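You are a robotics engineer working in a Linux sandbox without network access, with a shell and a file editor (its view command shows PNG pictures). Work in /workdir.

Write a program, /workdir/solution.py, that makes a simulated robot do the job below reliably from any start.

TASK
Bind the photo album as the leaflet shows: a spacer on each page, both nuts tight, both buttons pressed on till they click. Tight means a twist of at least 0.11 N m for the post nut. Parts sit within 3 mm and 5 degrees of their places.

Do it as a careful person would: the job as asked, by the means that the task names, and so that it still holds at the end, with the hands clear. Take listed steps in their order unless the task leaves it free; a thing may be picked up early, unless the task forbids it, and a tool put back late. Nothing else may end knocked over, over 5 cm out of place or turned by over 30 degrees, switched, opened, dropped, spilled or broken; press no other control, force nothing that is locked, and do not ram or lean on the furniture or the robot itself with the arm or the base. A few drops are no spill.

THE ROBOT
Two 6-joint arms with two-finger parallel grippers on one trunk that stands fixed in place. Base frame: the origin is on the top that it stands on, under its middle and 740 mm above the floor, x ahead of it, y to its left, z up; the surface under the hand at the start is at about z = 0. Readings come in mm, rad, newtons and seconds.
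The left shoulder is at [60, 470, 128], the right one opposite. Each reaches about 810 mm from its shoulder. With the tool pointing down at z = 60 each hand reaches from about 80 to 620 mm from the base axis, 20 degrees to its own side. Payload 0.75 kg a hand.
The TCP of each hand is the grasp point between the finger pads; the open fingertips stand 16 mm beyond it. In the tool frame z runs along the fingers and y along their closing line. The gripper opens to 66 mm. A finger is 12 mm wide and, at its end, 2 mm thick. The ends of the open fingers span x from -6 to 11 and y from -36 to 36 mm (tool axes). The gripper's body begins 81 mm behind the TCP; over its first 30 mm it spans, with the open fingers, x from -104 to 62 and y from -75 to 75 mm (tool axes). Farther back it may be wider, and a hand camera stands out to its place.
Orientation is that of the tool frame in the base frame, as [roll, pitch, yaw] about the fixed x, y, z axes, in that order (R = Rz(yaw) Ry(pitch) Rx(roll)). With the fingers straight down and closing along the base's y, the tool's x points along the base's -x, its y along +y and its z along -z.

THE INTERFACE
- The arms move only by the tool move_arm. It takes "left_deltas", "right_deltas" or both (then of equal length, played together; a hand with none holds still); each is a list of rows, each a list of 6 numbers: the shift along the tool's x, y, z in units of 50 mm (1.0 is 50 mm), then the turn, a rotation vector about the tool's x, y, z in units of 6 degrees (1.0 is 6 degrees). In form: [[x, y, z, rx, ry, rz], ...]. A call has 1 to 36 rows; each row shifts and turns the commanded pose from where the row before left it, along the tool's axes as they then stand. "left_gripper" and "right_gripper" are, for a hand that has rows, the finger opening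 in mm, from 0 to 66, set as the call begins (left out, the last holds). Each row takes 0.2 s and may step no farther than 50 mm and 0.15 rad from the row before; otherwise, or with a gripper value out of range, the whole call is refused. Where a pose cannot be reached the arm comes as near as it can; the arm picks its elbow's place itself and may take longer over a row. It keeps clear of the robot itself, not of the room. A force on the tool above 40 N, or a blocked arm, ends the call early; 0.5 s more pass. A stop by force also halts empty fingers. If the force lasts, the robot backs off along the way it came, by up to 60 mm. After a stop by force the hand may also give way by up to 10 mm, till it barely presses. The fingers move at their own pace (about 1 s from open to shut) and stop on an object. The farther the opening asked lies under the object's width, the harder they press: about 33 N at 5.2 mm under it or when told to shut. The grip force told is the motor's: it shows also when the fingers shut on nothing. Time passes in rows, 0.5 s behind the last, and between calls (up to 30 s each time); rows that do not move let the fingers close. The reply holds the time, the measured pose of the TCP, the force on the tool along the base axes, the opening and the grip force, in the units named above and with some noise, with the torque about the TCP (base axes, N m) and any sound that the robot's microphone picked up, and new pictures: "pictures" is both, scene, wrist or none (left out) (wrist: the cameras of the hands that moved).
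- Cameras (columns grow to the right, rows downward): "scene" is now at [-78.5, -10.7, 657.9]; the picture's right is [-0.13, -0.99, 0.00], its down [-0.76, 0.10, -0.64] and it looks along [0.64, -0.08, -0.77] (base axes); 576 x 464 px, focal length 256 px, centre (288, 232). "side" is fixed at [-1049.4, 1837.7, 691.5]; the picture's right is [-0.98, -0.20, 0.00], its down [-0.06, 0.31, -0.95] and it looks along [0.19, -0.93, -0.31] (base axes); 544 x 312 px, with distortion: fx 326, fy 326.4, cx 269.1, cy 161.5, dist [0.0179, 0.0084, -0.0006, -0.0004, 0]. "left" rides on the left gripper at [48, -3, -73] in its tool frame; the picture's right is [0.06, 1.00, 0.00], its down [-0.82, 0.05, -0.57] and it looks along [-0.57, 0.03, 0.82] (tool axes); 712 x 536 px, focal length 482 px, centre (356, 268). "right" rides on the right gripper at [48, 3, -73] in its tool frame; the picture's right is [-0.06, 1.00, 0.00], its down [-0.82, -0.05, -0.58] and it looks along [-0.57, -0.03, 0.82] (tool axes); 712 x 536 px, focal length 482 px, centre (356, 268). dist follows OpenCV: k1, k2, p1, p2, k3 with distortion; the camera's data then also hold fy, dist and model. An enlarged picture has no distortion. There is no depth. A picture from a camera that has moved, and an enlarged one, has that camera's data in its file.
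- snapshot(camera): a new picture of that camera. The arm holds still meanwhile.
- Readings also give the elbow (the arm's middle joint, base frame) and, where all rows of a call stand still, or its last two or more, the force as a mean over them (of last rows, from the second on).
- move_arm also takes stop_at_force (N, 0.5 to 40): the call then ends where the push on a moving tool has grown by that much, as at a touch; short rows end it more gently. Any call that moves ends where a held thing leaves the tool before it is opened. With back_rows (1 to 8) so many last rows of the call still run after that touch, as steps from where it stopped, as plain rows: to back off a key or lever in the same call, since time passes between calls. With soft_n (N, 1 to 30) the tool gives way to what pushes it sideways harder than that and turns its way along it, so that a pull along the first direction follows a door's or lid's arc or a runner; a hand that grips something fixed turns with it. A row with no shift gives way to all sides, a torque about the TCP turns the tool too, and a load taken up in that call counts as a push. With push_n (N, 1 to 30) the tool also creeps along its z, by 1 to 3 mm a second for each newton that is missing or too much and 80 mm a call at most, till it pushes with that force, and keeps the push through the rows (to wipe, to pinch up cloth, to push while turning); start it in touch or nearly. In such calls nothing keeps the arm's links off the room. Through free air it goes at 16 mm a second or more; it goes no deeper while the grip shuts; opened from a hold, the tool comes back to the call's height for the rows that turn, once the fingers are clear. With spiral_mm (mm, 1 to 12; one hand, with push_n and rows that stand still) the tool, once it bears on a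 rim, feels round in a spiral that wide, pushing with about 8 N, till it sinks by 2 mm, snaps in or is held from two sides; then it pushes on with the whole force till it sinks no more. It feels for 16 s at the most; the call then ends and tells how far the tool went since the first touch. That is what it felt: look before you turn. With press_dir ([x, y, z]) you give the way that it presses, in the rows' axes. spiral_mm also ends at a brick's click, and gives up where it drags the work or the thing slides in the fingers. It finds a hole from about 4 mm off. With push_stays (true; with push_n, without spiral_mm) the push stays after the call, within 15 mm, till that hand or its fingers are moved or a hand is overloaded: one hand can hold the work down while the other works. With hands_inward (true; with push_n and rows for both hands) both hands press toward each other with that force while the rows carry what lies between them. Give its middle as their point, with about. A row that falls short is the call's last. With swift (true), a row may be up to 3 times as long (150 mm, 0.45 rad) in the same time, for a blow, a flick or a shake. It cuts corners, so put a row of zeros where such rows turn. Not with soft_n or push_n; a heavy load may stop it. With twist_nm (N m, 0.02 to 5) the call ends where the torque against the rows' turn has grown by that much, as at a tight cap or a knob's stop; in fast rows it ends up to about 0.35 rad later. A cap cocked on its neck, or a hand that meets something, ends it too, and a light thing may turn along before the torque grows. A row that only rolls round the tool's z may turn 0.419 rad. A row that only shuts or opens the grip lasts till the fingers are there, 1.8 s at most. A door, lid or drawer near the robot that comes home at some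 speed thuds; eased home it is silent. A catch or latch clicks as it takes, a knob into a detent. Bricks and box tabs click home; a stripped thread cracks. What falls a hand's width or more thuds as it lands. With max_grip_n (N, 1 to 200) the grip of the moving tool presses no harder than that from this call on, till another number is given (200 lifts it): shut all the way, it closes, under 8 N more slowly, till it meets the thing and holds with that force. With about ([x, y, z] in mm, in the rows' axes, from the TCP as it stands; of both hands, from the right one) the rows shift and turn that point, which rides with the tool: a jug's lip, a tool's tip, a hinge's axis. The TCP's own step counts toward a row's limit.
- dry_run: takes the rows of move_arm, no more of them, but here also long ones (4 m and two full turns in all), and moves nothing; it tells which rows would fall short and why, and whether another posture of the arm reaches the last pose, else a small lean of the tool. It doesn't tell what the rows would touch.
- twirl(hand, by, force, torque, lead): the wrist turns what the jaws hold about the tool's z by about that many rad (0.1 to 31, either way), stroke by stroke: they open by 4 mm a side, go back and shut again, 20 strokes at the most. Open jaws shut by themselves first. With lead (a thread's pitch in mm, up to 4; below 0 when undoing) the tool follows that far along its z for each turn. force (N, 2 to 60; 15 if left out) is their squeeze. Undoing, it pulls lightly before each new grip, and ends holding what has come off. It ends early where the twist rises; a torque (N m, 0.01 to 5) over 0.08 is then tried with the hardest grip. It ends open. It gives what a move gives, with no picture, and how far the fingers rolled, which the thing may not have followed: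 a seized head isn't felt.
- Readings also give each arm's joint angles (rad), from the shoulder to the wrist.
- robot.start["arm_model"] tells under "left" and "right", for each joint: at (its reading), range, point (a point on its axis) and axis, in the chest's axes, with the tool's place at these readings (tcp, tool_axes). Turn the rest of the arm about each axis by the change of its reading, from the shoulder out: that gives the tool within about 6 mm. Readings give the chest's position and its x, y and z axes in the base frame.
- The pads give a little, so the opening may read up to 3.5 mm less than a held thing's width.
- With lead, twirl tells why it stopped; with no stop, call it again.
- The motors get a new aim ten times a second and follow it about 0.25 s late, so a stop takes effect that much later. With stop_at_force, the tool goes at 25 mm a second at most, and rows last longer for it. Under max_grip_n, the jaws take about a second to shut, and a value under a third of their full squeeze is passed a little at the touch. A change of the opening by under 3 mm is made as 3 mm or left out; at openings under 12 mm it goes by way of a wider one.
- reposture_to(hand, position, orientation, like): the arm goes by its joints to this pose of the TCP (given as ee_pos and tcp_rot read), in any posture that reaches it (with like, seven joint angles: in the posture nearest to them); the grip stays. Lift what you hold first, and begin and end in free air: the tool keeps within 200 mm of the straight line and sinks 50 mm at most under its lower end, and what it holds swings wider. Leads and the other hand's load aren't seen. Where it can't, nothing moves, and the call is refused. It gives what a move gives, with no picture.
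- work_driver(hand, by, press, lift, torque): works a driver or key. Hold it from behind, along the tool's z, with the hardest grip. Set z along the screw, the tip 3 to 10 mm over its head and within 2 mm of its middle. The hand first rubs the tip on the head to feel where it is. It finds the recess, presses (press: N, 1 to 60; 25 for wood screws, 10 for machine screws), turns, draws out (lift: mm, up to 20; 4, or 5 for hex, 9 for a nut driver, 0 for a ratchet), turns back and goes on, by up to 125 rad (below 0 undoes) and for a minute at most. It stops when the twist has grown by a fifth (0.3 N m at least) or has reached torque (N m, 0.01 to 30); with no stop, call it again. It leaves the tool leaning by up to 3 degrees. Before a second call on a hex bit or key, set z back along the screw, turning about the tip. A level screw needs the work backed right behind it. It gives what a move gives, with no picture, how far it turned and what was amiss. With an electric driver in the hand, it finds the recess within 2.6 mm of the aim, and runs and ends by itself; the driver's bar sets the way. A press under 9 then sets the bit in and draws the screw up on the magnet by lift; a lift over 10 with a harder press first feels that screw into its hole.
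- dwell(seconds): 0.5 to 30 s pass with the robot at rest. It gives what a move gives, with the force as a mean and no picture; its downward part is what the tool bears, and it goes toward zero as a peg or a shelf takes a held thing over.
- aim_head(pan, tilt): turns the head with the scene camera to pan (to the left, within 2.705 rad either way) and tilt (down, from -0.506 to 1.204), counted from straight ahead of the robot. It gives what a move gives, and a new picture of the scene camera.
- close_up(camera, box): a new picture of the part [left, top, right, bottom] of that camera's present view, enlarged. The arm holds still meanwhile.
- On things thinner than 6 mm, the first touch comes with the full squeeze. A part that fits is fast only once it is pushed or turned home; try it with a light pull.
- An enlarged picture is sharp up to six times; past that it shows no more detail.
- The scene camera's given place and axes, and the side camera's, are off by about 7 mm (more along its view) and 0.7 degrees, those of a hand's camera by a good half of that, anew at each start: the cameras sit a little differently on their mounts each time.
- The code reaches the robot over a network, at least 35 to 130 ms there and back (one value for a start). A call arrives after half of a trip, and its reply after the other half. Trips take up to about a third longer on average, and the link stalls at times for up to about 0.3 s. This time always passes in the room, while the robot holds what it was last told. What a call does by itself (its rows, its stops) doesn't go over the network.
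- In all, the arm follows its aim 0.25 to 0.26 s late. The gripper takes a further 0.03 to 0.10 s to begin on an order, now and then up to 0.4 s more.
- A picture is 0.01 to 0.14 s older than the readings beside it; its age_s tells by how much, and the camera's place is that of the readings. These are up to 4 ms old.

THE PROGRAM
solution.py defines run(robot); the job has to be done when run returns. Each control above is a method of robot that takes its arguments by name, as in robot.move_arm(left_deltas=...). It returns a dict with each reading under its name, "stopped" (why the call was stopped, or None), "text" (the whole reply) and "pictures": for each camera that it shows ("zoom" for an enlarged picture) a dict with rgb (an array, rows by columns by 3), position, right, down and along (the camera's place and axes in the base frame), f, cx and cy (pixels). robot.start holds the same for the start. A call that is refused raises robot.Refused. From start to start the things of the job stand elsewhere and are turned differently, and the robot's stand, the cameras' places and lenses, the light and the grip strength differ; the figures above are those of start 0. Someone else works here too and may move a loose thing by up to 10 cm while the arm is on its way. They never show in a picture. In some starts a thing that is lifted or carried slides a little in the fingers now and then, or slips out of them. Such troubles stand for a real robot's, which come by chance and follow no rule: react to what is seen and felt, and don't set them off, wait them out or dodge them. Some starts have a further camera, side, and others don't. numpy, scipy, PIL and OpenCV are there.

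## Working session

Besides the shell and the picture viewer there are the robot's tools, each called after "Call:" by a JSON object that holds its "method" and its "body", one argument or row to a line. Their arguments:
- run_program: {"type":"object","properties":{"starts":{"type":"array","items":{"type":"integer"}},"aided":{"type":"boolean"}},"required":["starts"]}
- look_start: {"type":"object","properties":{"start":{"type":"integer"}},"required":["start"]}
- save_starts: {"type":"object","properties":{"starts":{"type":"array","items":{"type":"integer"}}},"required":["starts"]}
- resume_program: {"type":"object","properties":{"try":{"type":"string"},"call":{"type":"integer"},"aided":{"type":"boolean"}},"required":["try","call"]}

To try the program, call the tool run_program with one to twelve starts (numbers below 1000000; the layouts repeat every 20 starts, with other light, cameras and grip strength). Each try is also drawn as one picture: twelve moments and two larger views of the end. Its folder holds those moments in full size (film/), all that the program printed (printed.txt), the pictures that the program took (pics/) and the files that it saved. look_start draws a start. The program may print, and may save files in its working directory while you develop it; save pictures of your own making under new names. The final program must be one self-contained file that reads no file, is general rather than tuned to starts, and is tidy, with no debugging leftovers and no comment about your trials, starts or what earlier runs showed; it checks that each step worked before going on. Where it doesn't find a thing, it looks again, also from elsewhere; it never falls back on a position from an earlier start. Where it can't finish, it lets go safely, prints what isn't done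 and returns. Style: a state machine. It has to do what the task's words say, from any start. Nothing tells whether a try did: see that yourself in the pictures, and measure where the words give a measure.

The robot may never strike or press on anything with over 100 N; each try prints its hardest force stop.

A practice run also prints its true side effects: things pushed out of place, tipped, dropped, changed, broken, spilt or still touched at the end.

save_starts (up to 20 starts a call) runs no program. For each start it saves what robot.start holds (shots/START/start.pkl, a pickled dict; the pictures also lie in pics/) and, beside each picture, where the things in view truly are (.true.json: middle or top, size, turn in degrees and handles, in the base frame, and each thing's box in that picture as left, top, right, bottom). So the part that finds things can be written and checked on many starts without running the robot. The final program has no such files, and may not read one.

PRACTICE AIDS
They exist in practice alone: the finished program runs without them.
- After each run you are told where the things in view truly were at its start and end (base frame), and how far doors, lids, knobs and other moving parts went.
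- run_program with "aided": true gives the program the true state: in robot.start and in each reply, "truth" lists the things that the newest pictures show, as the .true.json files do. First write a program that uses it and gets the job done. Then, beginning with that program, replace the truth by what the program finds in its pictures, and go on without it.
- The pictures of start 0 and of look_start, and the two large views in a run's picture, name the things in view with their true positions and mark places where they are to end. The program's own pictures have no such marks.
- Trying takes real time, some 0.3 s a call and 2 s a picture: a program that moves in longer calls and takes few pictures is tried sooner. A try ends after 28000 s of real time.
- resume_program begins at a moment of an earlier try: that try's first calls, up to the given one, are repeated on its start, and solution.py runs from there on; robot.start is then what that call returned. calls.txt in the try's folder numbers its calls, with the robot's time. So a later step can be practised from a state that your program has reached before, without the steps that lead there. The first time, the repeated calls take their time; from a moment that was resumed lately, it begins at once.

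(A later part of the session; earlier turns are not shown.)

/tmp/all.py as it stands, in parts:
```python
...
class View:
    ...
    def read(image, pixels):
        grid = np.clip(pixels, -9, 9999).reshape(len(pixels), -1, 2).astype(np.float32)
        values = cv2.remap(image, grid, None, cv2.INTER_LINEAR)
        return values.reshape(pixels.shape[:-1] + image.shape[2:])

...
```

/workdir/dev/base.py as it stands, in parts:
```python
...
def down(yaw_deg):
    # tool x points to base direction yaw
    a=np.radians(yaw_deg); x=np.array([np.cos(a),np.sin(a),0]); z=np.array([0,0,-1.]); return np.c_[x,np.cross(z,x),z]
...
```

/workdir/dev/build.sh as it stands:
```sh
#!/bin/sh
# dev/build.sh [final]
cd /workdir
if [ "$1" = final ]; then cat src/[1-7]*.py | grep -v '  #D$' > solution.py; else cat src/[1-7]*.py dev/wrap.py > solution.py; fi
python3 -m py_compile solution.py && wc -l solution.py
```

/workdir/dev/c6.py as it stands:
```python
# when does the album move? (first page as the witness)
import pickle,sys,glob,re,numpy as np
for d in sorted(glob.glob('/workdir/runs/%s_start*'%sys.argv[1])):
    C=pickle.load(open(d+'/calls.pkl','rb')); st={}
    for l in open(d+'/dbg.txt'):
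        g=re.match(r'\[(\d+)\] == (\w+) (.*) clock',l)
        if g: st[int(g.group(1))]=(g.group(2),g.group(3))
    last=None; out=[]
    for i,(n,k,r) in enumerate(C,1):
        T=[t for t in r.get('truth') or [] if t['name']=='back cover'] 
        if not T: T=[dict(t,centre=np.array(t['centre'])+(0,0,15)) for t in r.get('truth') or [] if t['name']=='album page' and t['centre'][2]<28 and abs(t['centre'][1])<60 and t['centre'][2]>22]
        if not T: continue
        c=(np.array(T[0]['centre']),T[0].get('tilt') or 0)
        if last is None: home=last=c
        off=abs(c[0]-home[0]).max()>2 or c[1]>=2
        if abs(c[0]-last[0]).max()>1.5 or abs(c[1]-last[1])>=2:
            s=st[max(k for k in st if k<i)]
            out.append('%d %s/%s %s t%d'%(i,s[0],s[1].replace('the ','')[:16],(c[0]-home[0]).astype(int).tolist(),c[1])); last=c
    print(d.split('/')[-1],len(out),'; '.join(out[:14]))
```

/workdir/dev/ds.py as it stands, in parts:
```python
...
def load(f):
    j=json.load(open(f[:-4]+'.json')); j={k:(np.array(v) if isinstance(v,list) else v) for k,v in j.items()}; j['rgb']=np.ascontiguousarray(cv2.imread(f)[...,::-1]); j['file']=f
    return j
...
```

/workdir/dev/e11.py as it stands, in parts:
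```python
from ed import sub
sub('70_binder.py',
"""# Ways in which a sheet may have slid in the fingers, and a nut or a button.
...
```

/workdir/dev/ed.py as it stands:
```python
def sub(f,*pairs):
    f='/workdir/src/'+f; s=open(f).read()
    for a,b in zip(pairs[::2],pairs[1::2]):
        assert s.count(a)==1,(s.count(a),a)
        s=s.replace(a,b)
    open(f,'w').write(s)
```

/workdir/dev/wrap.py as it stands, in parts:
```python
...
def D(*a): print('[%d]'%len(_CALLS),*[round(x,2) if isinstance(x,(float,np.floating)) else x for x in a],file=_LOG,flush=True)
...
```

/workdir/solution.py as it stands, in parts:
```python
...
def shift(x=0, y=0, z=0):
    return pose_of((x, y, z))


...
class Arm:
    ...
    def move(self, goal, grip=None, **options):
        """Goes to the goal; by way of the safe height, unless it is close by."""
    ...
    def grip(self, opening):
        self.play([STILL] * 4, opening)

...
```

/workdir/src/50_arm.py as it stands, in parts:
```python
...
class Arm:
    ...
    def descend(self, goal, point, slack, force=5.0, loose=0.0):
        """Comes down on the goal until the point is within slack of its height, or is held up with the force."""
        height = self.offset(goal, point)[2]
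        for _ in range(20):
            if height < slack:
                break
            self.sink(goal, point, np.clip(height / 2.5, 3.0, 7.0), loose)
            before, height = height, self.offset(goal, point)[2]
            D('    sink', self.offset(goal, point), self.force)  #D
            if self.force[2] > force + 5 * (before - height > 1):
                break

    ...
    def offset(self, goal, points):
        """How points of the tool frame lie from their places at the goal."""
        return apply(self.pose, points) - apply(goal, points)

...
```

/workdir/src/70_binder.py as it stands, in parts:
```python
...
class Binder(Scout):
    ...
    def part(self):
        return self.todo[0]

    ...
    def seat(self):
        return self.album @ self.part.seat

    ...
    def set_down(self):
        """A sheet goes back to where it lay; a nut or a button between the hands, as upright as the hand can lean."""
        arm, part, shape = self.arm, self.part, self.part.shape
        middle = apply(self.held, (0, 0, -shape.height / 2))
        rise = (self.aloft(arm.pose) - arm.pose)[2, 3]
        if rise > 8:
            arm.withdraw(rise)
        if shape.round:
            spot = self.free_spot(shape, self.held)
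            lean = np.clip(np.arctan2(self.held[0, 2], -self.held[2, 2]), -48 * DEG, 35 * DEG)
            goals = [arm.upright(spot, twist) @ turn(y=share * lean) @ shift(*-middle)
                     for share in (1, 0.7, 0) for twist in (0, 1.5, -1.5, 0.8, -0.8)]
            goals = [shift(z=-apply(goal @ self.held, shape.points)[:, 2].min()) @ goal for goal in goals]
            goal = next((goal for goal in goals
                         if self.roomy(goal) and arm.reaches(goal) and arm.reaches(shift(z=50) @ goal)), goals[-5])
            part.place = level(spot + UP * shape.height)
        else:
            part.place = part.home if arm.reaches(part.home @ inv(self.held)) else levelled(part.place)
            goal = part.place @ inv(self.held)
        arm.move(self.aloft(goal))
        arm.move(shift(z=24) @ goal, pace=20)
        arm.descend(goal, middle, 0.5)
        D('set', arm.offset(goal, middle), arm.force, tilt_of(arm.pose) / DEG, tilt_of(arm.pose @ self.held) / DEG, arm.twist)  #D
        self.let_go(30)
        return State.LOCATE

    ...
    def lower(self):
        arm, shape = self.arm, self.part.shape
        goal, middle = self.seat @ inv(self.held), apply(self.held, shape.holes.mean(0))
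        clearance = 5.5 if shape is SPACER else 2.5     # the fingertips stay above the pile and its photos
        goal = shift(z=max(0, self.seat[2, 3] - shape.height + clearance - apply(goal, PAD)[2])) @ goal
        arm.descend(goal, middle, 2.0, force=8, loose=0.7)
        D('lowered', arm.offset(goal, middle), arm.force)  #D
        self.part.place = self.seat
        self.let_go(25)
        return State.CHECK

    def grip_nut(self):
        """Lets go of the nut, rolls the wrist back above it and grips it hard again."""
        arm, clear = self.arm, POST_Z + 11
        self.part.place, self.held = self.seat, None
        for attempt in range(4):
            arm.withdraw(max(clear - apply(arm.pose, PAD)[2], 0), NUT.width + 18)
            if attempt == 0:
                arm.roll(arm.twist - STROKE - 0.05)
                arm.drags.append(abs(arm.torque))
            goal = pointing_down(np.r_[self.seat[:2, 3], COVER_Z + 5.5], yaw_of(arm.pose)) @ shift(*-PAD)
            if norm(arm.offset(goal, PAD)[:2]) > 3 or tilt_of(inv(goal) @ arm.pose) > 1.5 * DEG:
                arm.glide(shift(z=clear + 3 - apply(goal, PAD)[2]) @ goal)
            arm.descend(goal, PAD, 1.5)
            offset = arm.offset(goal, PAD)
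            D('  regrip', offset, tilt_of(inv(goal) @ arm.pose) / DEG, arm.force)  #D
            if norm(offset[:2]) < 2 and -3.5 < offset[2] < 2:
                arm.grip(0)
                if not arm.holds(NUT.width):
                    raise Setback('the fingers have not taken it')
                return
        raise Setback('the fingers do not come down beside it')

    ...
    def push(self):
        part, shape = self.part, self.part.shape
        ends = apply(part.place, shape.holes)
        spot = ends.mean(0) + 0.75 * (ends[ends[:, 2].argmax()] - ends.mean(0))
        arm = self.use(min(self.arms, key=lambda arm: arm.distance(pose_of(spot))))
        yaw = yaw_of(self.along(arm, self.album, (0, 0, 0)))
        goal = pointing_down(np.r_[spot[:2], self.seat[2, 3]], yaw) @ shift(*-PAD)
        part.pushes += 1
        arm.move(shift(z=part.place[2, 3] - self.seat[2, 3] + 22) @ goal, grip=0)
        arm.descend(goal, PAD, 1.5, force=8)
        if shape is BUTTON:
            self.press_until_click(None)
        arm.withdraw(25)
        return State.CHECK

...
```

```bash
cd /workdir; export OMP_NUM_THREADS=1; python3 dev/c3.py 033 | tail -14; python3 dev/c6.py 033 | tail; grep -n "yellow page" runs/033_start37/dbg.txt | head -50; cat dev/tr.py
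```

```text
033_start62 l 21.8 F2165(266/267)* s2191(27/39):0.18 s2194(3/39):0.21 s2196(3/39):0.20 s2198(2/39):0.31
033_start62 r 22.3 F2190(298/315):0.26 F2201(11/125)* s2203(2/39):0.26 s2205(2/39):0.23 s2207(2/39):0.27 s2208(1/39):0.29
033_start64 l 26.8 F2196(293/316)* s2199(3/39):0.17 s2201(2/39):0.17 s2203(2/39):0.18 s2204(1/9)*
033_start64 r 27.3 F2196(296/308)* s2203(7/39):0.23
033_start67 l 33.1 F2192(286/286)* s2198(6/11)*
033_start67 r 33.1 F2207(304/306)* s2209(2/12)*
033_start69 l 32.7 F2190(292/292)* s2199(9/39):0.26
033_start69 r 32.9 F2195(298/296)* s2206(11/39):0.27
033_start70 l 33.0 F2190(291/292)* s2205(16/39):0.26 s2206(1/15)*
033_start70 r 32.8 F2198(311/315)* s2209(11/39):0.25 s2212(3/39):0.29 s2214(2/39):0.28 s2215(1/36)*
033_start73 l 30.4 F2203(306/312)* s2206(3/39):0.22 s2206(0/5)*
033_start73 r 29.8 F2208(303/311)* s2211(3/39):0.26 s2213(2/39):0.30
033_start79 l 32.9 F2191(295/299)* s2207(16/39):0.22 s2208(1/6)*
033_start79 r 33.1 F2192(293/293)* s2204(13/39):0.16 s2214(10/39):0.28
033_start37 0 
033_start41 0 
033_start60 4 400 RUN_DOWN/left nut [1, 0, 1] t2; 401 RUN_DOWN/left nut [0, 0, 0] t0; 591 RUN_DOWN/right nut [1, 0, 0] t2; 592 RUN_DOWN/right nut [0, 0, 0] t0
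033_start62 4 436 RUN_DOWN/left nut [1, 0, 0] t2; 437 RUN_DOWN/left nut [1, 0, 0] t0; 457 RUN_DOWN/left nut [1, 0, 1] t2; 458 RUN_DOWN/left nut [0, 0, 0] t0
033_start64 4 455 RUN_DOWN/left nut [1, 0, 0] t2; 456 RUN_DOWN/left nut [1, -1, 0] t0; 473 RUN_DOWN/left nut [1, 0, 0] t2; 474 RUN_DOWN/left nut [1, 0, 0] t0
033_start67 0 
033_start69 2 92 THREAD/spacer on red pa [2, 0, 1] t4; 93 THREAD/spacer on red pa [0, 0, 0] t0
033_start70 0 
033_start73 0 
033_start79 0 
165:[161] == LOCATE the yellow page clock 295.5
166:[163] examine the yellow page [450.5 239.5  18.5] -> 0.97 201 1.0 yellow [449.5  239.21  18.76] 0.01 -91.09
167:[163] == PICK the yellow page clock 302.8
178:[172] == THREAD the yellow page clock 313.3
190:[184] == LOWER the yellow page clock 327.4
197:[189] == RECOVER the yellow page clock 332.8
198:[189] == SET_DOWN the yellow page clock 332.8
210:[199] == LOCATE the yellow page clock 347.7
211:[200] examine the yellow page [449.5  239.21  18.76] -> 0.0 0 0.0 None [0. 0. 0.] 0.0 0.0
212:[249] == FINISH the yellow page clock 470.9
import pickle,sys
C=pickle.load(open('/workdir/runs/%s/calls.pkl'%sys.argv[1],'rb')); a,b=int(sys.argv[2]),int(sys.argv[3]); pat=sys.argv[4]
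last=None
for i,(n,k,r) in enumerate(C[a:b],a+1):
    T=[(t['name'],t.get('centre'),t.get('turn'),t.get('tilt')) for t in r.get('truth') or [] if pat in t['name']]
    if T and T!=last: print(i,T); last=T
```

```bash
cd /workdir; sed -n 165,215p runs/033_start37/dbg.txt | cut -c1-200; python3 - <<'EOF'
import pickle
C=pickle.load(open('/workdir/runs/033_start37/calls.pkl','rb'))
last=None
for i,(n,k,r) in enumerate(C[170:206],171):
    T=[(t.get('centre'),t.get('turn'),t.get('tilt')) for t in r.get('truth') or [] if 'page' in t['name'] and 'board' not in t['name'] and t.get('centre') and (t['centre'][0]>400 or t['centre'][2]>32)]
    print(i,n,[round(v,1) for v in r.get('left_ee_pos',[])],r.get('left_gripper_width'),r.get('left_gripper_force'),r.get('left_wrist_force'),(r.get('stopped') or '')[:30],r.get('heard'),T)
EOF
```

```text
[161] == LOCATE the yellow page clock 295.5
[163] examine the yellow page [450.5 239.5  18.5] -> 0.97 201 1.0 yellow [449.5  239.21  18.76] 0.01 -91.09
[163] == PICK the yellow page clock 302.8
[164]     sink [-0.5  -0.03 21.71] [1.4 0.5 2.4]
[165]     sink [ 0.61 -0.54 14.59] [ 0.6 -0.9  1.7]
[166]     sink [-0.26 -0.22  8.28] [1.3 0.1 2.2]
[167]     sink [ 0.05 -0.52  4.77] [0.3 0.2 2.4]
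[168]     sink [-0.14 -0.42  2.17] [ 0.3 -0.6  1.4]
[169]     sink [-0.14 -0.41 -0.24] [ 0.7 -0.2  3. ]
[169] down [-0.14 -0.41 -0.24] [ 0.7 -0.2  3. ]
[170] shut 57.4 16.0 [ 0.46  0.06 -1.26]
[170]     rise from [450.73 287.2   27.99] 47.99 [ 2.2 -1.5  5.4] [ -4.08   8.27 -17.4   -2.19  -1.22  -0.07]
[171]     rise [452.56 286.9   52.37] [ 0.  -0.9 -4.1]
[172] == THREAD the yellow page clock 313.3
[174] held 0.96 161 0.96 [-0.18  0.36  0.87  0.23 -0.94 -0.19] 57.4 15.6
[176] held 0.96 161 1.0 [-0.04 -0.14 -0.03 -0.03  0.02 -0.09] 57.4 15.3
[177]     sink [-0.28  0.88 14.12] [  7.9 -12.3   0.3]
[178]     sink [ 0.34 -0.6  13.3 ] [ 5.  -8.3  1.2]
[179]     sink [ 0.05 -0.04  7.26] [ 6.  -8.6  0.5]
[180]     sink [-0.36  0.53  3.28] [ 5.  -7.8 -0.5]
[181]     sink [-0.17  0.43  3.38] [ 1.1 -2.  -0.6]
[182]     sink [ 0.19 -0.55  3.63] [-0.4 -0.7 -0.3]
[183]     sink [ 0.63 -0.15 -0.05] [ 3.3 -6.3  0.7]
[184] held 0.97 163 0.96 [-0.01 -0.01 -0.    0.03  0.07 -0.03] 57.4 14.8
[184]   holes [ 0.55 -0.05 -5.07  0.69 -0.04 -3.21] [ True  True] [ 2.8 -5.6  0.2] 0
[184] == LOWER the yellow page clock 327.4
[185]     sink [ 1.05 -0.5  15.83] [ 0.8 -0.8  3.5]
[186]     sink [ 1.1  -0.79 10.41] [ 2.6 -5.7  6.4]
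[187]     sink [ 0.82 -0.96  8.4 ] [ 0.2 -1.8  3.6]
[188]     sink [ 0.42 -1.14  5.11] [-0.5 -0.7  3. ]
[189]   reply move_arm {'stopped': 'stopped in row 1 (left hand): the held thing left the tool; the commanded pose is now the measured one', 'stopped in row 1 (left hand)': 'the held thing left the to
[189] SETBACK stopped in row 1 (left hand): the held thing left the tool; the commanded pose is now the measured one
[189] == RECOVER the yellow page clock 332.8
[189] == SET_DOWN the yellow page clock 332.8
[189]     rise from [371.49  35.56  50.07] 155.0 [0.  0.4 2.2] [ -3.12   2.64 -15.21  -0.88  -1.4   -0.07]
[190]     rise [370.11  37.2  174.05] [-7.3  9.8 -3.4]
[193]     sink [-0.13 -1.14 17.75] [ 0.7 -0.7  1.8]
[194]     sink [-0.38  0.37  8.8 ] [-0.7  1.2  1.5]
[195]     sink [-0.25  0.48  6.07] [1.1 0.3 2.5]
[196]     sink [0.46 0.27 3.27] [0.5 0.1 2.2]
[197]     sink [-0.24 -0.93  0.96] [ 0.9 -1.   3.1]
[198]     sink [-0.26 -0.5  -2.85] [ 0.6 -0.6  2.5]
[198] set [-0.26 -0.5  -2.85] [ 0.6 -0.6  2.5] 178.56 0.34 -1.02
[198]     rise from [450.08 286.28  25.28] 55.28 [ 0.6 -0.6  2.5] [ -2.39   5.21 -11.87  -1.4   -0.8   -0.08]
[199]     rise [448.8  287.26  54.36] [ 0.  -0.1 -3.7]
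[199] == LOCATE the yellow page clock 347.7
[200] examine the yellow page [449.5  239.21  18.76] -> 0.0 0 0.0 None [0. 0. 0.] 0.0 0.0
[249] == FINISH the yellow page clock 470.9
171 move_arm [452.3, 268.6, 50.8] 57.4 16.1 [0.0, -0.9, -4.1]  None [([452.0, 222.0, 44.0], None, 1)]
172 move_arm [449.9, 271.7, 149.4] 57.4 15.6 [-0.2, -0.4, -2.6]  None [([449.0, 225.0, 143.0], None, 1)]
173 move_arm [375.4, 13.3, 155.1] 57.4 15.4 [-7.5, 10.7, -3.1]  None [([375.0, -30.0, 149.0], None, 1)]
174 move_arm [375.9, 12.8, 154.9] 57.4 15.6 [-0.4, 1.3, 0.0]  None [([376.0, -31.0, 149.0], None, 1)]
175 move_arm [375.8, 13.5, 100.4] 57.4 15.2 [7.8, -13.3, 0.9]  None [([376.0, -30.0, 94.0], None, 0)]
176 move_arm [376.0, 13.5, 87.2] 57.4 15.3 [7.0, -11.2, 1.3]  None [([376.0, -31.0, 81.0], None, 1)]
177 move_arm [374.9, 14.8, 78.3] 57.4 15.0 [7.9, -12.3, 0.3]  None [([375.0, -30.0, 72.0], None, 0)]
178 move_arm [375.5, 13.4, 77.1] 57.4 14.7 [5.0, -8.3, 1.2]  None [([376.0, -31.0, 71.0], None, 1)]
179 move_arm [375.2, 14.0, 71.1] 57.4 15.3 [6.0, -8.6, 0.5]  None [([375.0, -31.0, 65.0], None, 1)]
180 move_arm [374.8, 14.6, 67.1] 57.4 15.9 [5.0, -7.8, -0.5]  None [([375.0, -30.0, 61.0], None, 1)]
181 move_arm [375.0, 14.5, 67.2] 57.4 15.3 [1.1, -2.0, -0.6]  None [([375.0, -30.0, 61.0], None, 1)]
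182 move_arm [375.4, 13.6, 67.2] 57.4 15.4 [-0.4, -0.7, -0.3]  None [([376.0, -31.0, 61.0], None, 1)]
183 move_arm [375.7, 14.0, 63.4] 57.4 14.9 [3.3, -6.3, 0.7]  None [([376.0, -31.0, 57.0], None, 1)]
184 move_arm [375.7, 14.1, 63.3] 57.4 14.8 [2.8, -5.6, 0.2]  None [([376.0, -31.0, 57.0], None, 1)]
185 move_arm [376.1, 13.7, 62.4] 57.4 15.1 [0.8, -0.8, 3.5]  None [([376.0, -31.0, 57.0], None, 1)]
186 move_arm [376.2, 13.5, 56.8] 57.4 15.9 [2.6, -5.7, 6.4]  None [([376.0, -31.0, 53.0], None, 4)]
187 move_arm [376.0, 13.4, 54.7] 56.3 11.5 [0.2, -1.8, 3.6]  None [([376.0, -31.0, 52.0], None, 6)]
188 move_arm [375.6, 13.2, 51.5] 55.7 7.5 [-0.5, -0.7, 3.0]  None [([376.0, -31.0, 51.0], None, 11)]
189 move_arm [375.3, 14.2, 47.4] 53.8 29.7 [0.0, 0.4, 2.2] stopped in row 1 (left hand):  None [([376.0, -30.0, 48.0], None, 15)]
190 move_arm [373.8, 15.0, 171.5] 53.6 28.8 [-7.3, 9.8, -3.4]  None [([374.0, -28.0, 173.0], None, 16)]
191 move_arm [450.3, 269.6, 151.1] 53.6 29.1 [7.5, -4.5, 0.8]  None [([451.0, 224.0, 151.0], None, 14)]
192 move_arm [449.8, 266.9, 50.8] 53.6 28.5 [0.4, 0.8, 1.6]  None [([450.0, 221.0, 50.0], None, 15)]
193 move_arm [450.2, 267.4, 43.8] 53.6 28.8 [0.7, -0.7, 1.8]  None [([451.0, 221.0, 43.0], None, 15)]
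194 move_arm [449.6, 268.8, 35.3] 53.6 29.0 [-0.7, 1.2, 1.5]  None [([450.0, 223.0, 34.0], None, 15)]
195 move_arm [449.6, 268.9, 32.6] 53.6 28.5 [1.1, 0.3, 2.5]  None [([451.0, 223.0, 31.0], None, 15)]
196 move_arm [450.3, 268.7, 29.8] 53.6 28.4 [0.5, 0.1, 2.2]  None [([451.0, 222.0, 29.0], None, 15)]
197 move_arm [449.6, 267.5, 27.4] 53.6 28.9 [0.9, -1.0, 3.1]  None [([451.0, 222.0, 26.0], None, 15)]
198 move_arm [449.8, 267.9, 23.7] 54.9 0.1 [0.6, -0.6, 2.5]  None [([429.0, 218.0, 35.0], None, 140)]
199 move_arm [448.6, 268.9, 52.7] 65.9 0.8 [0.0, -0.1, -3.7]  None [([428.0, 219.0, 33.0], None, 162)]
200 move_arm [449.0, 276.8, 99.8] 65.8 0.0 [0.1, -0.9, -3.5]  None [([428.0, 221.0, 19.0], None, 180)]
201 move_arm [344.6, 181.5, 229.4] 65.8 0.0 [-5.4, 6.1, -3.3]  None [([428.0, 221.0, 19.0], None, 180)]
202 move_arm [396.8, 251.2, 226.0] 65.8 0.1 [8.7, -5.8, 3.3]  None [([428.0, 221.0, 19.0], None, 180)]
203 move_arm [433.3, 334.2, 226.0] 65.8 0.0 [9.3, -3.9, 1.8]  None [([428.0, 221.0, 19.0], None, 180)]
204 move_arm [204.0, 84.0, 245.3] 65.8 0.0 [-1.6, 4.4, -3.2]  None [([428.0, 221.0, 19.0], None, 180)]
205 move_arm [335.8, 171.8, 249.4] 65.8 0.1 [6.0, -7.2, 2.2]  None [([428.0, 221.0, 19.0], None, 180)]
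206 move_arm [421.4, 305.3, 248.0] 65.8 0.1 [7.0, -3.7, 3.2]  None [([428.0, 221.0, 19.0], None, 180)]
```

```bash
cd /workdir; cat dev/pc.py; python3 dev/pc.py 033_start37 3 0.6 183 184 199 200 201 202 203
```

```text
# pictures of a run by call number: pc.py RUN_startN cols scale call...
import pickle,glob,cv2,numpy as np,sys
def pics(run):
    d='/workdir/runs/'+run; C=pickle.load(open(d+'/calls.pkl','rb')); out={}
    fs={h:sorted(glob.glob(d+'/pics/*_%s.png'%h),key=lambda f:int(f.split('/')[-1].split('_')[0]))[1:] for h in('left','right','scene')}
    for i,(n,k,r) in enumerate(C):
        h='scene' if n=='aim_head' else k['camera'] if n=='snapshot' else [x[:-7] for x in k if x.endswith('_deltas')][0] if 'pictures' in k else None
        if h and fs[h]: out[i+1]=fs[h].pop(0)
    return out
if __name__=='__main__':
    P=pics(sys.argv[1]); cols=int(sys.argv[2]); k=float(sys.argv[3]); ims=[]
    for c in map(int,sys.argv[4:]):
        im=cv2.resize(cv2.imread(P[c]),None,fx=k,fy=k,interpolation=cv2.INTER_AREA); cv2.putText(im,str(c),(5,20),0,.7,(0,0,255),2); ims.append(im)
    while len(ims)%cols: ims.append(0*ims[0])
    cv2.imwrite('/workdir/v/a.png',np.vstack([np.hstack(ims[i:i+cols]) for i in range(0,len(ims),cols)]))Traceback (most recent call last):
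  File "/workdir/dev/pc.py", line 13, in <module>
    im=cv2.resize(cv2.imread(P[c]),None,fx=k,fy=k,interpolation=cv2.INTER_AREA); cv2.putText(im,str(c),(5,20),0,.7,(0,0,255),2); ims.append(im)
                             ~^^^
KeyError: 183
```

```bash
cd /workdir; python3 dev/pc.py 033_start37 3 0.6 176 184 200 201 202 203; grep -n "\[189\]" runs/033_start37/dbg.txt | head -1 | cut -c1-900
```

```text
195:[189]   reply move_arm {'stopped': 'stopped in row 1 (left hand): the held thing left the tool; the commanded pose is now the measured one', 'stopped in row 1 (left hand)': 'the held thing left the tool; the commanded pose is now the measured one'}
```

View /workdir/v/a.png

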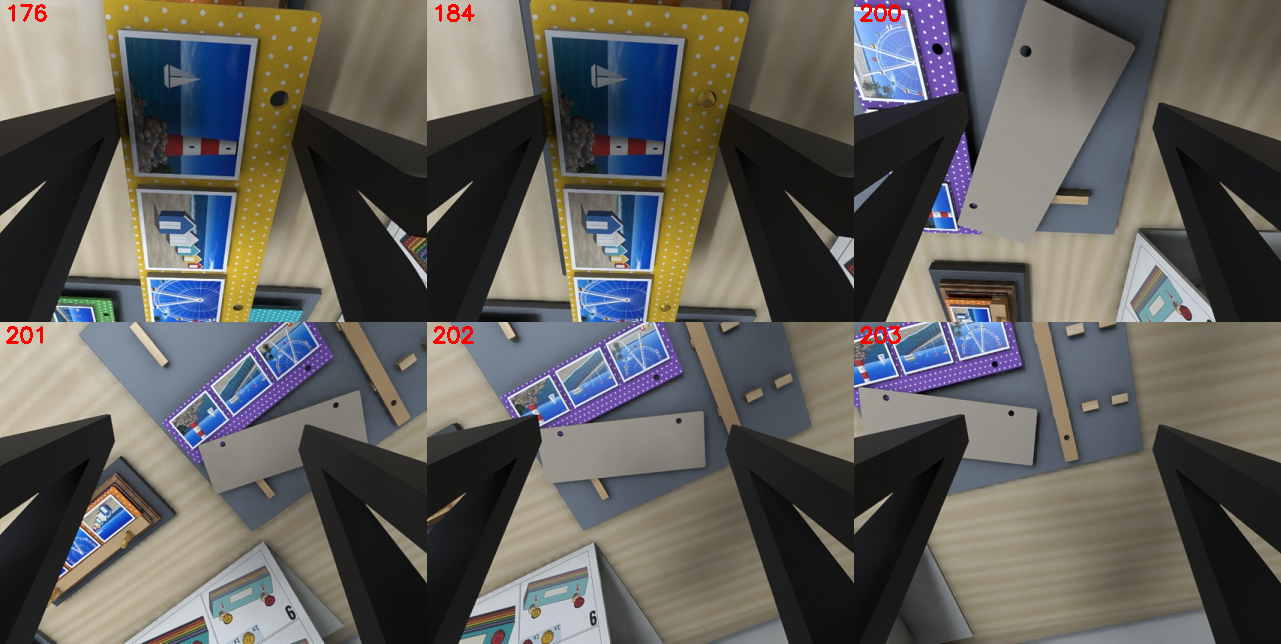

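```bash
cd /workdir; cat > dev/c8.py <<'EOF'
# lowering of sheets: tilt reached, width lost, lateral offset
import pickle,glob,re,sys,numpy as np
rows=[]
for run in sys.argv[1:]:
  for d in sorted(glob.glob('/workdir/runs/%s_start*'%run)):
    try: C=pickle.load(open(d+'/calls.pkl','rb')); L=open(d+'/dbg.txt').read().split('\n')
    except: continue
    for i,l in enumerate(L):
        m=re.match(r'\[(\d+)\] == LOWER (.*) clock',l)
        if not m: continue
        a=int(m[1]); j=i+1; offs=[]; fs=[]
        while '==' not in L[j] and 'rise from' not in L[j]:
            if 'sink' in L[j]:
                v=[float(x) for x in re.findall(r'-?\d+\.\d*(?:e-?\d+)?',L[j].split('sink')[1])]; offs.append(v[:3]); fs.append(v[3:])
            j+=1
        b=int(re.match(r'\[(\d+)',L[j])[1])
        hand=[x[:-7] for x in C[a][1] if x.endswith('_deltas')][0]
        w=[C[k][2][hand+'_gripper_width'] for k in range(a-1,b)]
        nm='spacer' if 'spacer' in m[2] else 'cover' if 'cover' in m[2] else 'album page'
        tl=[max([t.get('tilt') or 0 for t in C[k][2].get('truth') or [] if nm in t['name'] and t.get('centre') and abs(t['centre'][1])<60] or [0]) for k in range(a-1,b)]
        offs=np.array(offs); fs=np.array(fs)
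        if len(offs): rows.append((d[-11:],a,m[2][-22:],w[0]-min(w),max(tl),np.abs(offs[:,0]).max(),np.abs(offs[:,1]).max(),offs[-1,2],fs[:,2].max()))
print(len(rows))
for r in rows:
    if r[3]>0.5 or r[4]>4 or r[7]>3: print('%s %d %-22s dw %.1f tilt %d  x %.1f y %.1f endz %.1f F %.1f'%r)
A=np.array([r[5:7] for r in rows]); print(np.percentile(A,[50,90,99],axis=0))
EOF
python3 dev/c8.py 025 027 032 033
```

```text
438
/025_start0 64 the red page           dw 0.0 tilt 1  x 1.3 y 1.0 endz 21.2 F 13.2
/025_start0 147 cer on the orange page dw 0.0 tilt 1  x 0.6 y 0.7 endz 12.3 F 14.9
/025_start0 171 the yellow page        dw 0.0 tilt 6  x 1.4 y 0.6 endz -0.5 F 4.3
/025_start0 201 cer on the yellow page dw 0.0 tilt 2  x 1.2 y 1.6 endz 8.5 F 10.3
025_start22 205 cer on the yellow page dw 0.0 tilt 1  x 1.2 y 1.5 endz 7.3 F 8.2
025_start22 231 the green page         dw 0.0 tilt 2  x 0.8 y 0.5 endz 5.7 F 10.0
025_start24 177 the yellow page        dw 0.0 tilt 6  x 1.4 y 0.9 endz -1.5 F 6.7
025_start27 93 spacer on the red page dw 0.0 tilt 5  x 1.5 y 0.6 endz 1.3 F 3.2
025_start27 150 cer on the orange page dw 0.0 tilt 0  x 1.6 y 0.9 endz 12.0 F 10.1
025_start27 202 cer on the yellow page dw 0.0 tilt 1  x 1.0 y 2.9 endz 5.0 F 9.4
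025_start29 93 spacer on the red page dw 0.0 tilt 0  x 1.3 y 1.1 endz 18.2 F 8.6
025_start29 117 the orange page        dw 0.0 tilt 7  x 1.2 y 0.8 endz 0.9 F 2.8
025_start29 178 the yellow page        dw 0.0 tilt 6  x 1.2 y 1.6 endz 1.6 F 4.2
025_start29 214 cer on the yellow page dw 0.0 tilt 1  x 1.1 y 0.6 endz 6.0 F 9.4
025_start32 122 the orange page        dw 0.7 tilt 5  x 1.2 y 0.5 endz 0.5 F 6.6
025_start32 150 cer on the orange page dw 0.0 tilt 1  x 1.1 y 0.8 endz 12.8 F 11.2
025_start32 177 the yellow page        dw 0.0 tilt 5  x 1.2 y 0.7 endz 1.2 F 3.6
025_start33 64 the red page           dw 0.7 tilt 5  x 1.2 y 0.7 endz 1.2 F 12.0
025_start33 118 the orange page        dw 0.0 tilt 5  x 1.2 y 1.0 endz 0.5 F 7.4
025_start35 155 cer on the orange page dw 0.0 tilt 1  x 1.0 y 0.8 endz 11.6 F 11.9
025_start38 128 the orange page        dw 0.0 tilt 7  x 0.9 y 1.0 endz 0.2 F 3.3
025_start38 157 cer on the orange page dw 0.0 tilt 1  x 1.1 y 0.3 endz 11.8 F 9.2
025_start38 181 the yellow page        dw 0.2 tilt 5  x 0.8 y 1.1 endz 1.2 F 7.5
/025_start6 118 the orange page        dw 0.0 tilt 6  x 0.9 y 0.5 endz -0.5 F 6.7
027_start38 104 spacer on the red page dw 0.0 tilt 5  x 1.1 y 0.8 endz 0.9 F 2.9
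027_start41 64 the red page           dw 0.0 tilt 6  x 1.5 y 0.6 endz 0.2 F 3.6
027_start41 144 cer on the orange page dw 0.0 tilt 1  x 0.7 y 0.2 endz 10.1 F 10.0
027_start41 167 the yellow page        dw 0.5 tilt 5  x 1.1 y 0.9 endz -1.2 F 8.9
027_start41 219 the green page         dw 0.0 tilt 0  x 1.1 y 0.5 endz 6.8 F 9.8
027_start43 92 spacer on the red page dw 0.0 tilt 6  x 0.8 y 0.7 endz 1.7 F 3.7
027_start43 175 the yellow page        dw 0.0 tilt 2  x 0.5 y 0.3 endz 10.1 F 8.1
027_start43 229 the green page         dw 0.0 tilt 1  x 0.6 y 1.0 endz 6.6 F 9.1
027_start45 151 cer on the orange page dw 0.0 tilt 5  x 1.0 y 0.2 endz 0.8 F 3.2
027_start46 180 the yellow page        dw 0.0 tilt 2  x 0.6 y 1.4 endz 13.3 F 11.6
027_start48 124 the orange page        dw 0.0 tilt 7  x 0.6 y 0.8 endz -1.6 F 3.0
027_start51 180 the yellow page        dw 1.3 tilt 6  x 0.9 y 0.8 endz 0.4 F 5.4
027_start51 206 cer on the yellow page dw 0.0 tilt 1  x 0.9 y 0.5 endz 7.7 F 8.7
027_start53 142 spacer on the red page dw 0.0 tilt 180  x 0.7 y 1.2 endz -0.1 F 4.7
027_start53 198 cer on the orange page dw 0.0 tilt 180  x 0.8 y 0.6 endz 1.8 F 2.0
027_start53 270 cer on the yellow page dw 0.0 tilt 180  x 1.0 y 0.4 endz 0.2 F 4.1
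027_start53 297 the green page         dw 0.0 tilt 1  x 0.7 y 1.2 endz 6.2 F 8.3
027_start53 320 acer on the green page dw 0.0 tilt 180  x 0.2 y 0.8 endz -0.9 F 2.6
027_start54 147 cer on the orange page dw 0.0 tilt 0  x 0.3 y 0.4 endz 11.2 F 11.2
027_start56 178 the yellow page        dw 0.9 tilt 5  x 1.2 y 0.6 endz -2.0 F 7.7
027_start56 205 cer on the yellow page dw 0.0 tilt 5  x 0.9 y 0.6 endz -2.6 F 2.8
027_start57 93 spacer on the red page dw 0.0 tilt 1  x 0.3 y 1.1 endz 18.8 F 10.5
027_start57 119 the orange page        dw 0.0 tilt 5  x 0.4 y 1.1 endz 0.1 F 3.4
027_start57 172 the yellow page        dw 1.1 tilt 7  x 1.8 y 1.1 endz 0.9 F 7.8
027_start59 146 cer on the orange page dw 0.0 tilt 1  x 1.2 y 2.0 endz 9.8 F 13.8
032_start25 66 the red page           dw 0.0 tilt 5  x 0.9 y 1.3 endz 1.6 F 11.7
032_start25 149 cer on the orange page dw 0.0 tilt 7  x 1.4 y 0.5 endz -0.1 F 3.6
032_start25 228 the green page         dw 0.0 tilt 1  x 0.8 y 0.4 endz 6.7 F 9.2
032_start25 263 acer on the green page dw 0.0 tilt 0  x 0.5 y 1.1 endz 3.6 F 10.9
032_start31 155 cer on the orange page dw 0.0 tilt 2  x 0.8 y 0.5 endz 11.1 F 9.3
032_start36 123 the orange page        dw 3.8 tilt 14  x 0.8 y 1.5 endz 4.9 F 8.7
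032_start36 158 the orange page        dw 3.2 tilt 28  x 0.6 y 0.8 endz 8.8 F 9.3
032_start36 222 the yellow page        dw 3.8 tilt 14  x 0.5 y 0.3 endz 7.1 F 8.5
032_start36 254 the yellow page        dw 2.6 tilt 13  x 0.9 y 0.8 endz 1.9 F 8.0
032_start36 279 cer on the yellow page dw 0.0 tilt 1  x 1.0 y 1.1 endz 7.6 F 9.5
032_start38 91 spacer on the red page dw 0.0 tilt 5  x 0.7 y 1.0 endz -0.8 F 3.4
032_start38 237 the green page         dw 0.0 tilt 1  x 0.2 y 0.8 endz 6.5 F 9.1
032_start41 115 spacer on the red page dw 0.0 tilt 6  x 0.8 y 1.0 endz 0.8 F 3.2
032_start41 233 cer on the orange page dw 0.0 tilt 17  x 1.5 y 1.0 endz 3.0 F 10.9
032_start41 323 cer on the orange page dw 0.0 tilt 17  x 1.0 y 0.7 endz 1.1 F 3.2
032_start41 365 cer on the orange page dw 0.0 tilt 13  x 1.4 y 0.5 endz 1.6 F 3.4
032_start51 95 spacer on the red page dw 0.0 tilt 6  x 2.3 y 1.2 endz 1.8 F 3.9
032_start55 210 cer on the yellow page dw 0.0 tilt 2  x 0.9 y 0.5 endz 10.6 F 10.3
032_start55 234 the green page         dw 0.0 tilt 1  x 0.9 y 0.6 endz 7.1 F 9.0
033_start37 100 spacer on the red page dw 0.0 tilt 1  x 0.3 y 1.1 endz 16.7 F 11.4
033_start37 156 cer on the orange page dw 0.0 tilt 1  x 1.0 y 0.3 endz 15.1 F 11.0
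033_start37 184 the yellow page        dw 3.6 tilt 15  x 1.1 y 1.1 endz 5.1 F 6.4
033_start41 65 the red page           dw 0.0 tilt 1  x 1.0 y 1.2 endz 21.9 F 13.6
033_start41 201 cer on the yellow page dw 0.0 tilt 1  x 1.1 y 0.7 endz 6.1 F 10.6
033_start60 187 the yellow page        dw 0.0 tilt 1  x 1.1 y 0.4 endz 13.3 F 10.4
033_start62 129 the orange page        dw 1.8 tilt 10  x 0.9 y 1.5 endz 0.6 F 3.9
033_start62 248 the green page         dw 1.2 tilt 5  x 0.8 y 0.5 endz -2.2 F 6.9
033_start67 172 cer on the orange page dw 0.0 tilt 1  x 1.0 y 1.3 endz 13.4 F 11.4
033_start69 124 the orange page        dw 0.0 tilt 2  x 1.2 y 1.2 endz 17.4 F 10.7
033_start69 191 the yellow page        dw 0.0 tilt 3  x 0.8 y 0.7 endz 10.7 F 8.5
033_start69 218 cer on the yellow page dw 0.0 tilt 1  x 0.5 y 0.3 endz 8.8 F 9.6
033_start69 245 the green page         dw 0.0 tilt 0  x 0.6 y 0.4 endz 6.5 F 9.4
033_start73 190 the yellow page        dw 0.9 tilt 7  x 1.3 y 0.6 endz -1.4 F 7.1
033_start73 219 cer on the yellow page dw 0.0 tilt 3  x 0.9 y 0.6 endz 6.8 F 10.3
033_start79 66 the red page           dw 1.2 tilt 5  x 1.2 y 1.5 endz -0.4 F 10.2
[[0.745  0.66  ]
 [1.213  1.14  ]
 [1.5452 1.5826]]
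```

```bash
cd /workdir; grep -c "== PUSH" runs/03[23]_*/dbg.txt | tr '\n' ' '; cat > dev/e12.py <<'EOF'
from ed import sub
sub('70_binder.py',
"""        arm.descend(goal, middle, 2.0, force=8, loose=0.7)
        D('lowered', arm.offset(goal, middle), arm.force)  #D
        self.part.place = self.seat
""",
"""        self.held, self.part.place = None, self.seat    # whatever happens from here on, it stays on the posts
        arm.descend(goal, middle, 2.0, force=8, loose=0.7)
        D('lowered', arm.offset(goal, middle), arm.force)  #D
""",
"""        arm.descend(goal, middle, 0.5)
""",
"""        arm.descend(goal, middle, 0.5 if shape.round else 3.0)
""")
sub('50_arm.py',
"""        \"\"\"Comes down on the goal until the point is within slack of its height, or is held up with the force.\"\"\"
        height = self.offset(goal, point)[2]
""",
"""        \"\"\"Comes down on the goal until the point is within slack of its height.

        It ends sooner if the tool is held up with the force, or if its load gives way in the fingers.
        \"\"\"
        height, width = self.offset(goal, point)[2], self.width
""",
"""            if self.force[2] > force + 5 * (before - height > 1):
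""",
"""            if self.force[2] > force + 5 * (before - height > 1) or (self.squeeze > 3 and self.width < width - 1):
""")
EOF
cd dev && python3 e12.py && cd .. && dev/build.sh
python3 - <<'EOF'
# does the width drift by >1 mm within a descent in normal cases (other than LOWER)?
import pickle,glob,re,collections
cnt=collections.Counter(); tot=collections.Counter()
for d in sorted(glob.glob('/workdir/runs/03[23]_start*')):
    C=pickle.load(open(d+'/calls.pkl','rb')); L=open(d+'/dbg.txt').read().split('\n'); st=None; w0=None
    for l in L:
        m=re.match(r'\[(\d+)\] == (\w+)',l)
        if m: st=m[2]
        m=re.match(r'\[(\d+)\]\s+sink',l)
        if m:
            k=int(m[1])-1; hand=[x[:-7] for x in C[k][1] if x.endswith('_deltas')][0]
            if w0 is None: w0=C[k-1][2].get(hand+'_gripper_width'); tot[st]+=1; hit=False
            if w0 and C[k][2][hand+'_gripper_force']>3 and C[k][2][hand+'_gripper_width']<w0-1 and not hit: cnt[st]+=1; hit=True; print(d[-11:],k+1,st,w0,C[k][2][hand+'_gripper_width'])
        else: w0=None
print(cnt,tot)
EOF
```

```text
runs/032_start23/dbg.txt:0 runs/032_start25/dbg.txt:2 runs/032_start26/dbg.txt:0 runs/032_start31/dbg.txt:0 runs/032_start34/dbg.txt:0 runs/032_start36/dbg.txt:1 runs/032_start37/dbg.txt:0 runs/032_start38/dbg.txt:0 runs/032_start41/dbg.txt:1 runs/032_start48/dbg.txt:1 runs/032_start51/dbg.txt:0 runs/032_start55/dbg.txt:0 runs/033_start26/dbg.txt:0 runs/033_start34/dbg.txt:0 runs/033_start37/dbg.txt:0 runs/033_start41/dbg.txt:0 runs/033_start60/dbg.txt:0 runs/033_start62/dbg.txt:0 runs/033_start64/dbg.txt:0 runs/033_start67/dbg.txt:0 runs/033_start69/dbg.txt:0 runs/033_start70/dbg.txt:0 runs/033_start73/dbg.txt:0 runs/033_start79/dbg.txt:0 1661 solution.py
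032_start36 127 LOWER 57.6 54.4
032_start36 161 LOWER 57.3 55.7
032_start36 258 LOWER 57.6 55.0
032_start41 198 PUSH 3.5 0.0
033_start37 187 LOWER 57.4 56.3
033_start62 132 LOWER 57.8 56.0
033_start62 253 LOWER 57.8 56.6
033_start79 69 LOWER 57.6 56.4
Counter({'LOWER': 7, 'PUSH': 1}) Counter({'PICK': 431, 'THREAD': 398, 'RUN_DOWN': 366, 'LOWER': 218, 'TIGHTEN': 117, 'SET_DOWN': 61, 'PUSH': 5})
```

```bash
cd /workdir; cat > dev/e13.py <<'EOF'
from ed import sub
sub('70_binder.py',
"""        arm.move(shift(z=part.place[2, 3] - self.seat[2, 3] + 22) @ goal, grip=0)
""",
"""        arm.grip(0)
        arm.move(shift(z=part.place[2, 3] - self.seat[2, 3] + 22) @ goal)
""")
EOF
cd dev && python3 e13.py && cd .. && dev/build.sh && export OMP_NUM_THREADS=1 && timeout 500 python3 dev/mock.py 0.05 | tail -8; cp solution.py bak/sol_034.py
```

```text
1662 solution.py
the spacer on the green page, thread: it has left the fingers
the spacer on the purple page, thread: it has left the fingers
The album is bound.
612 836.2000000000364
```

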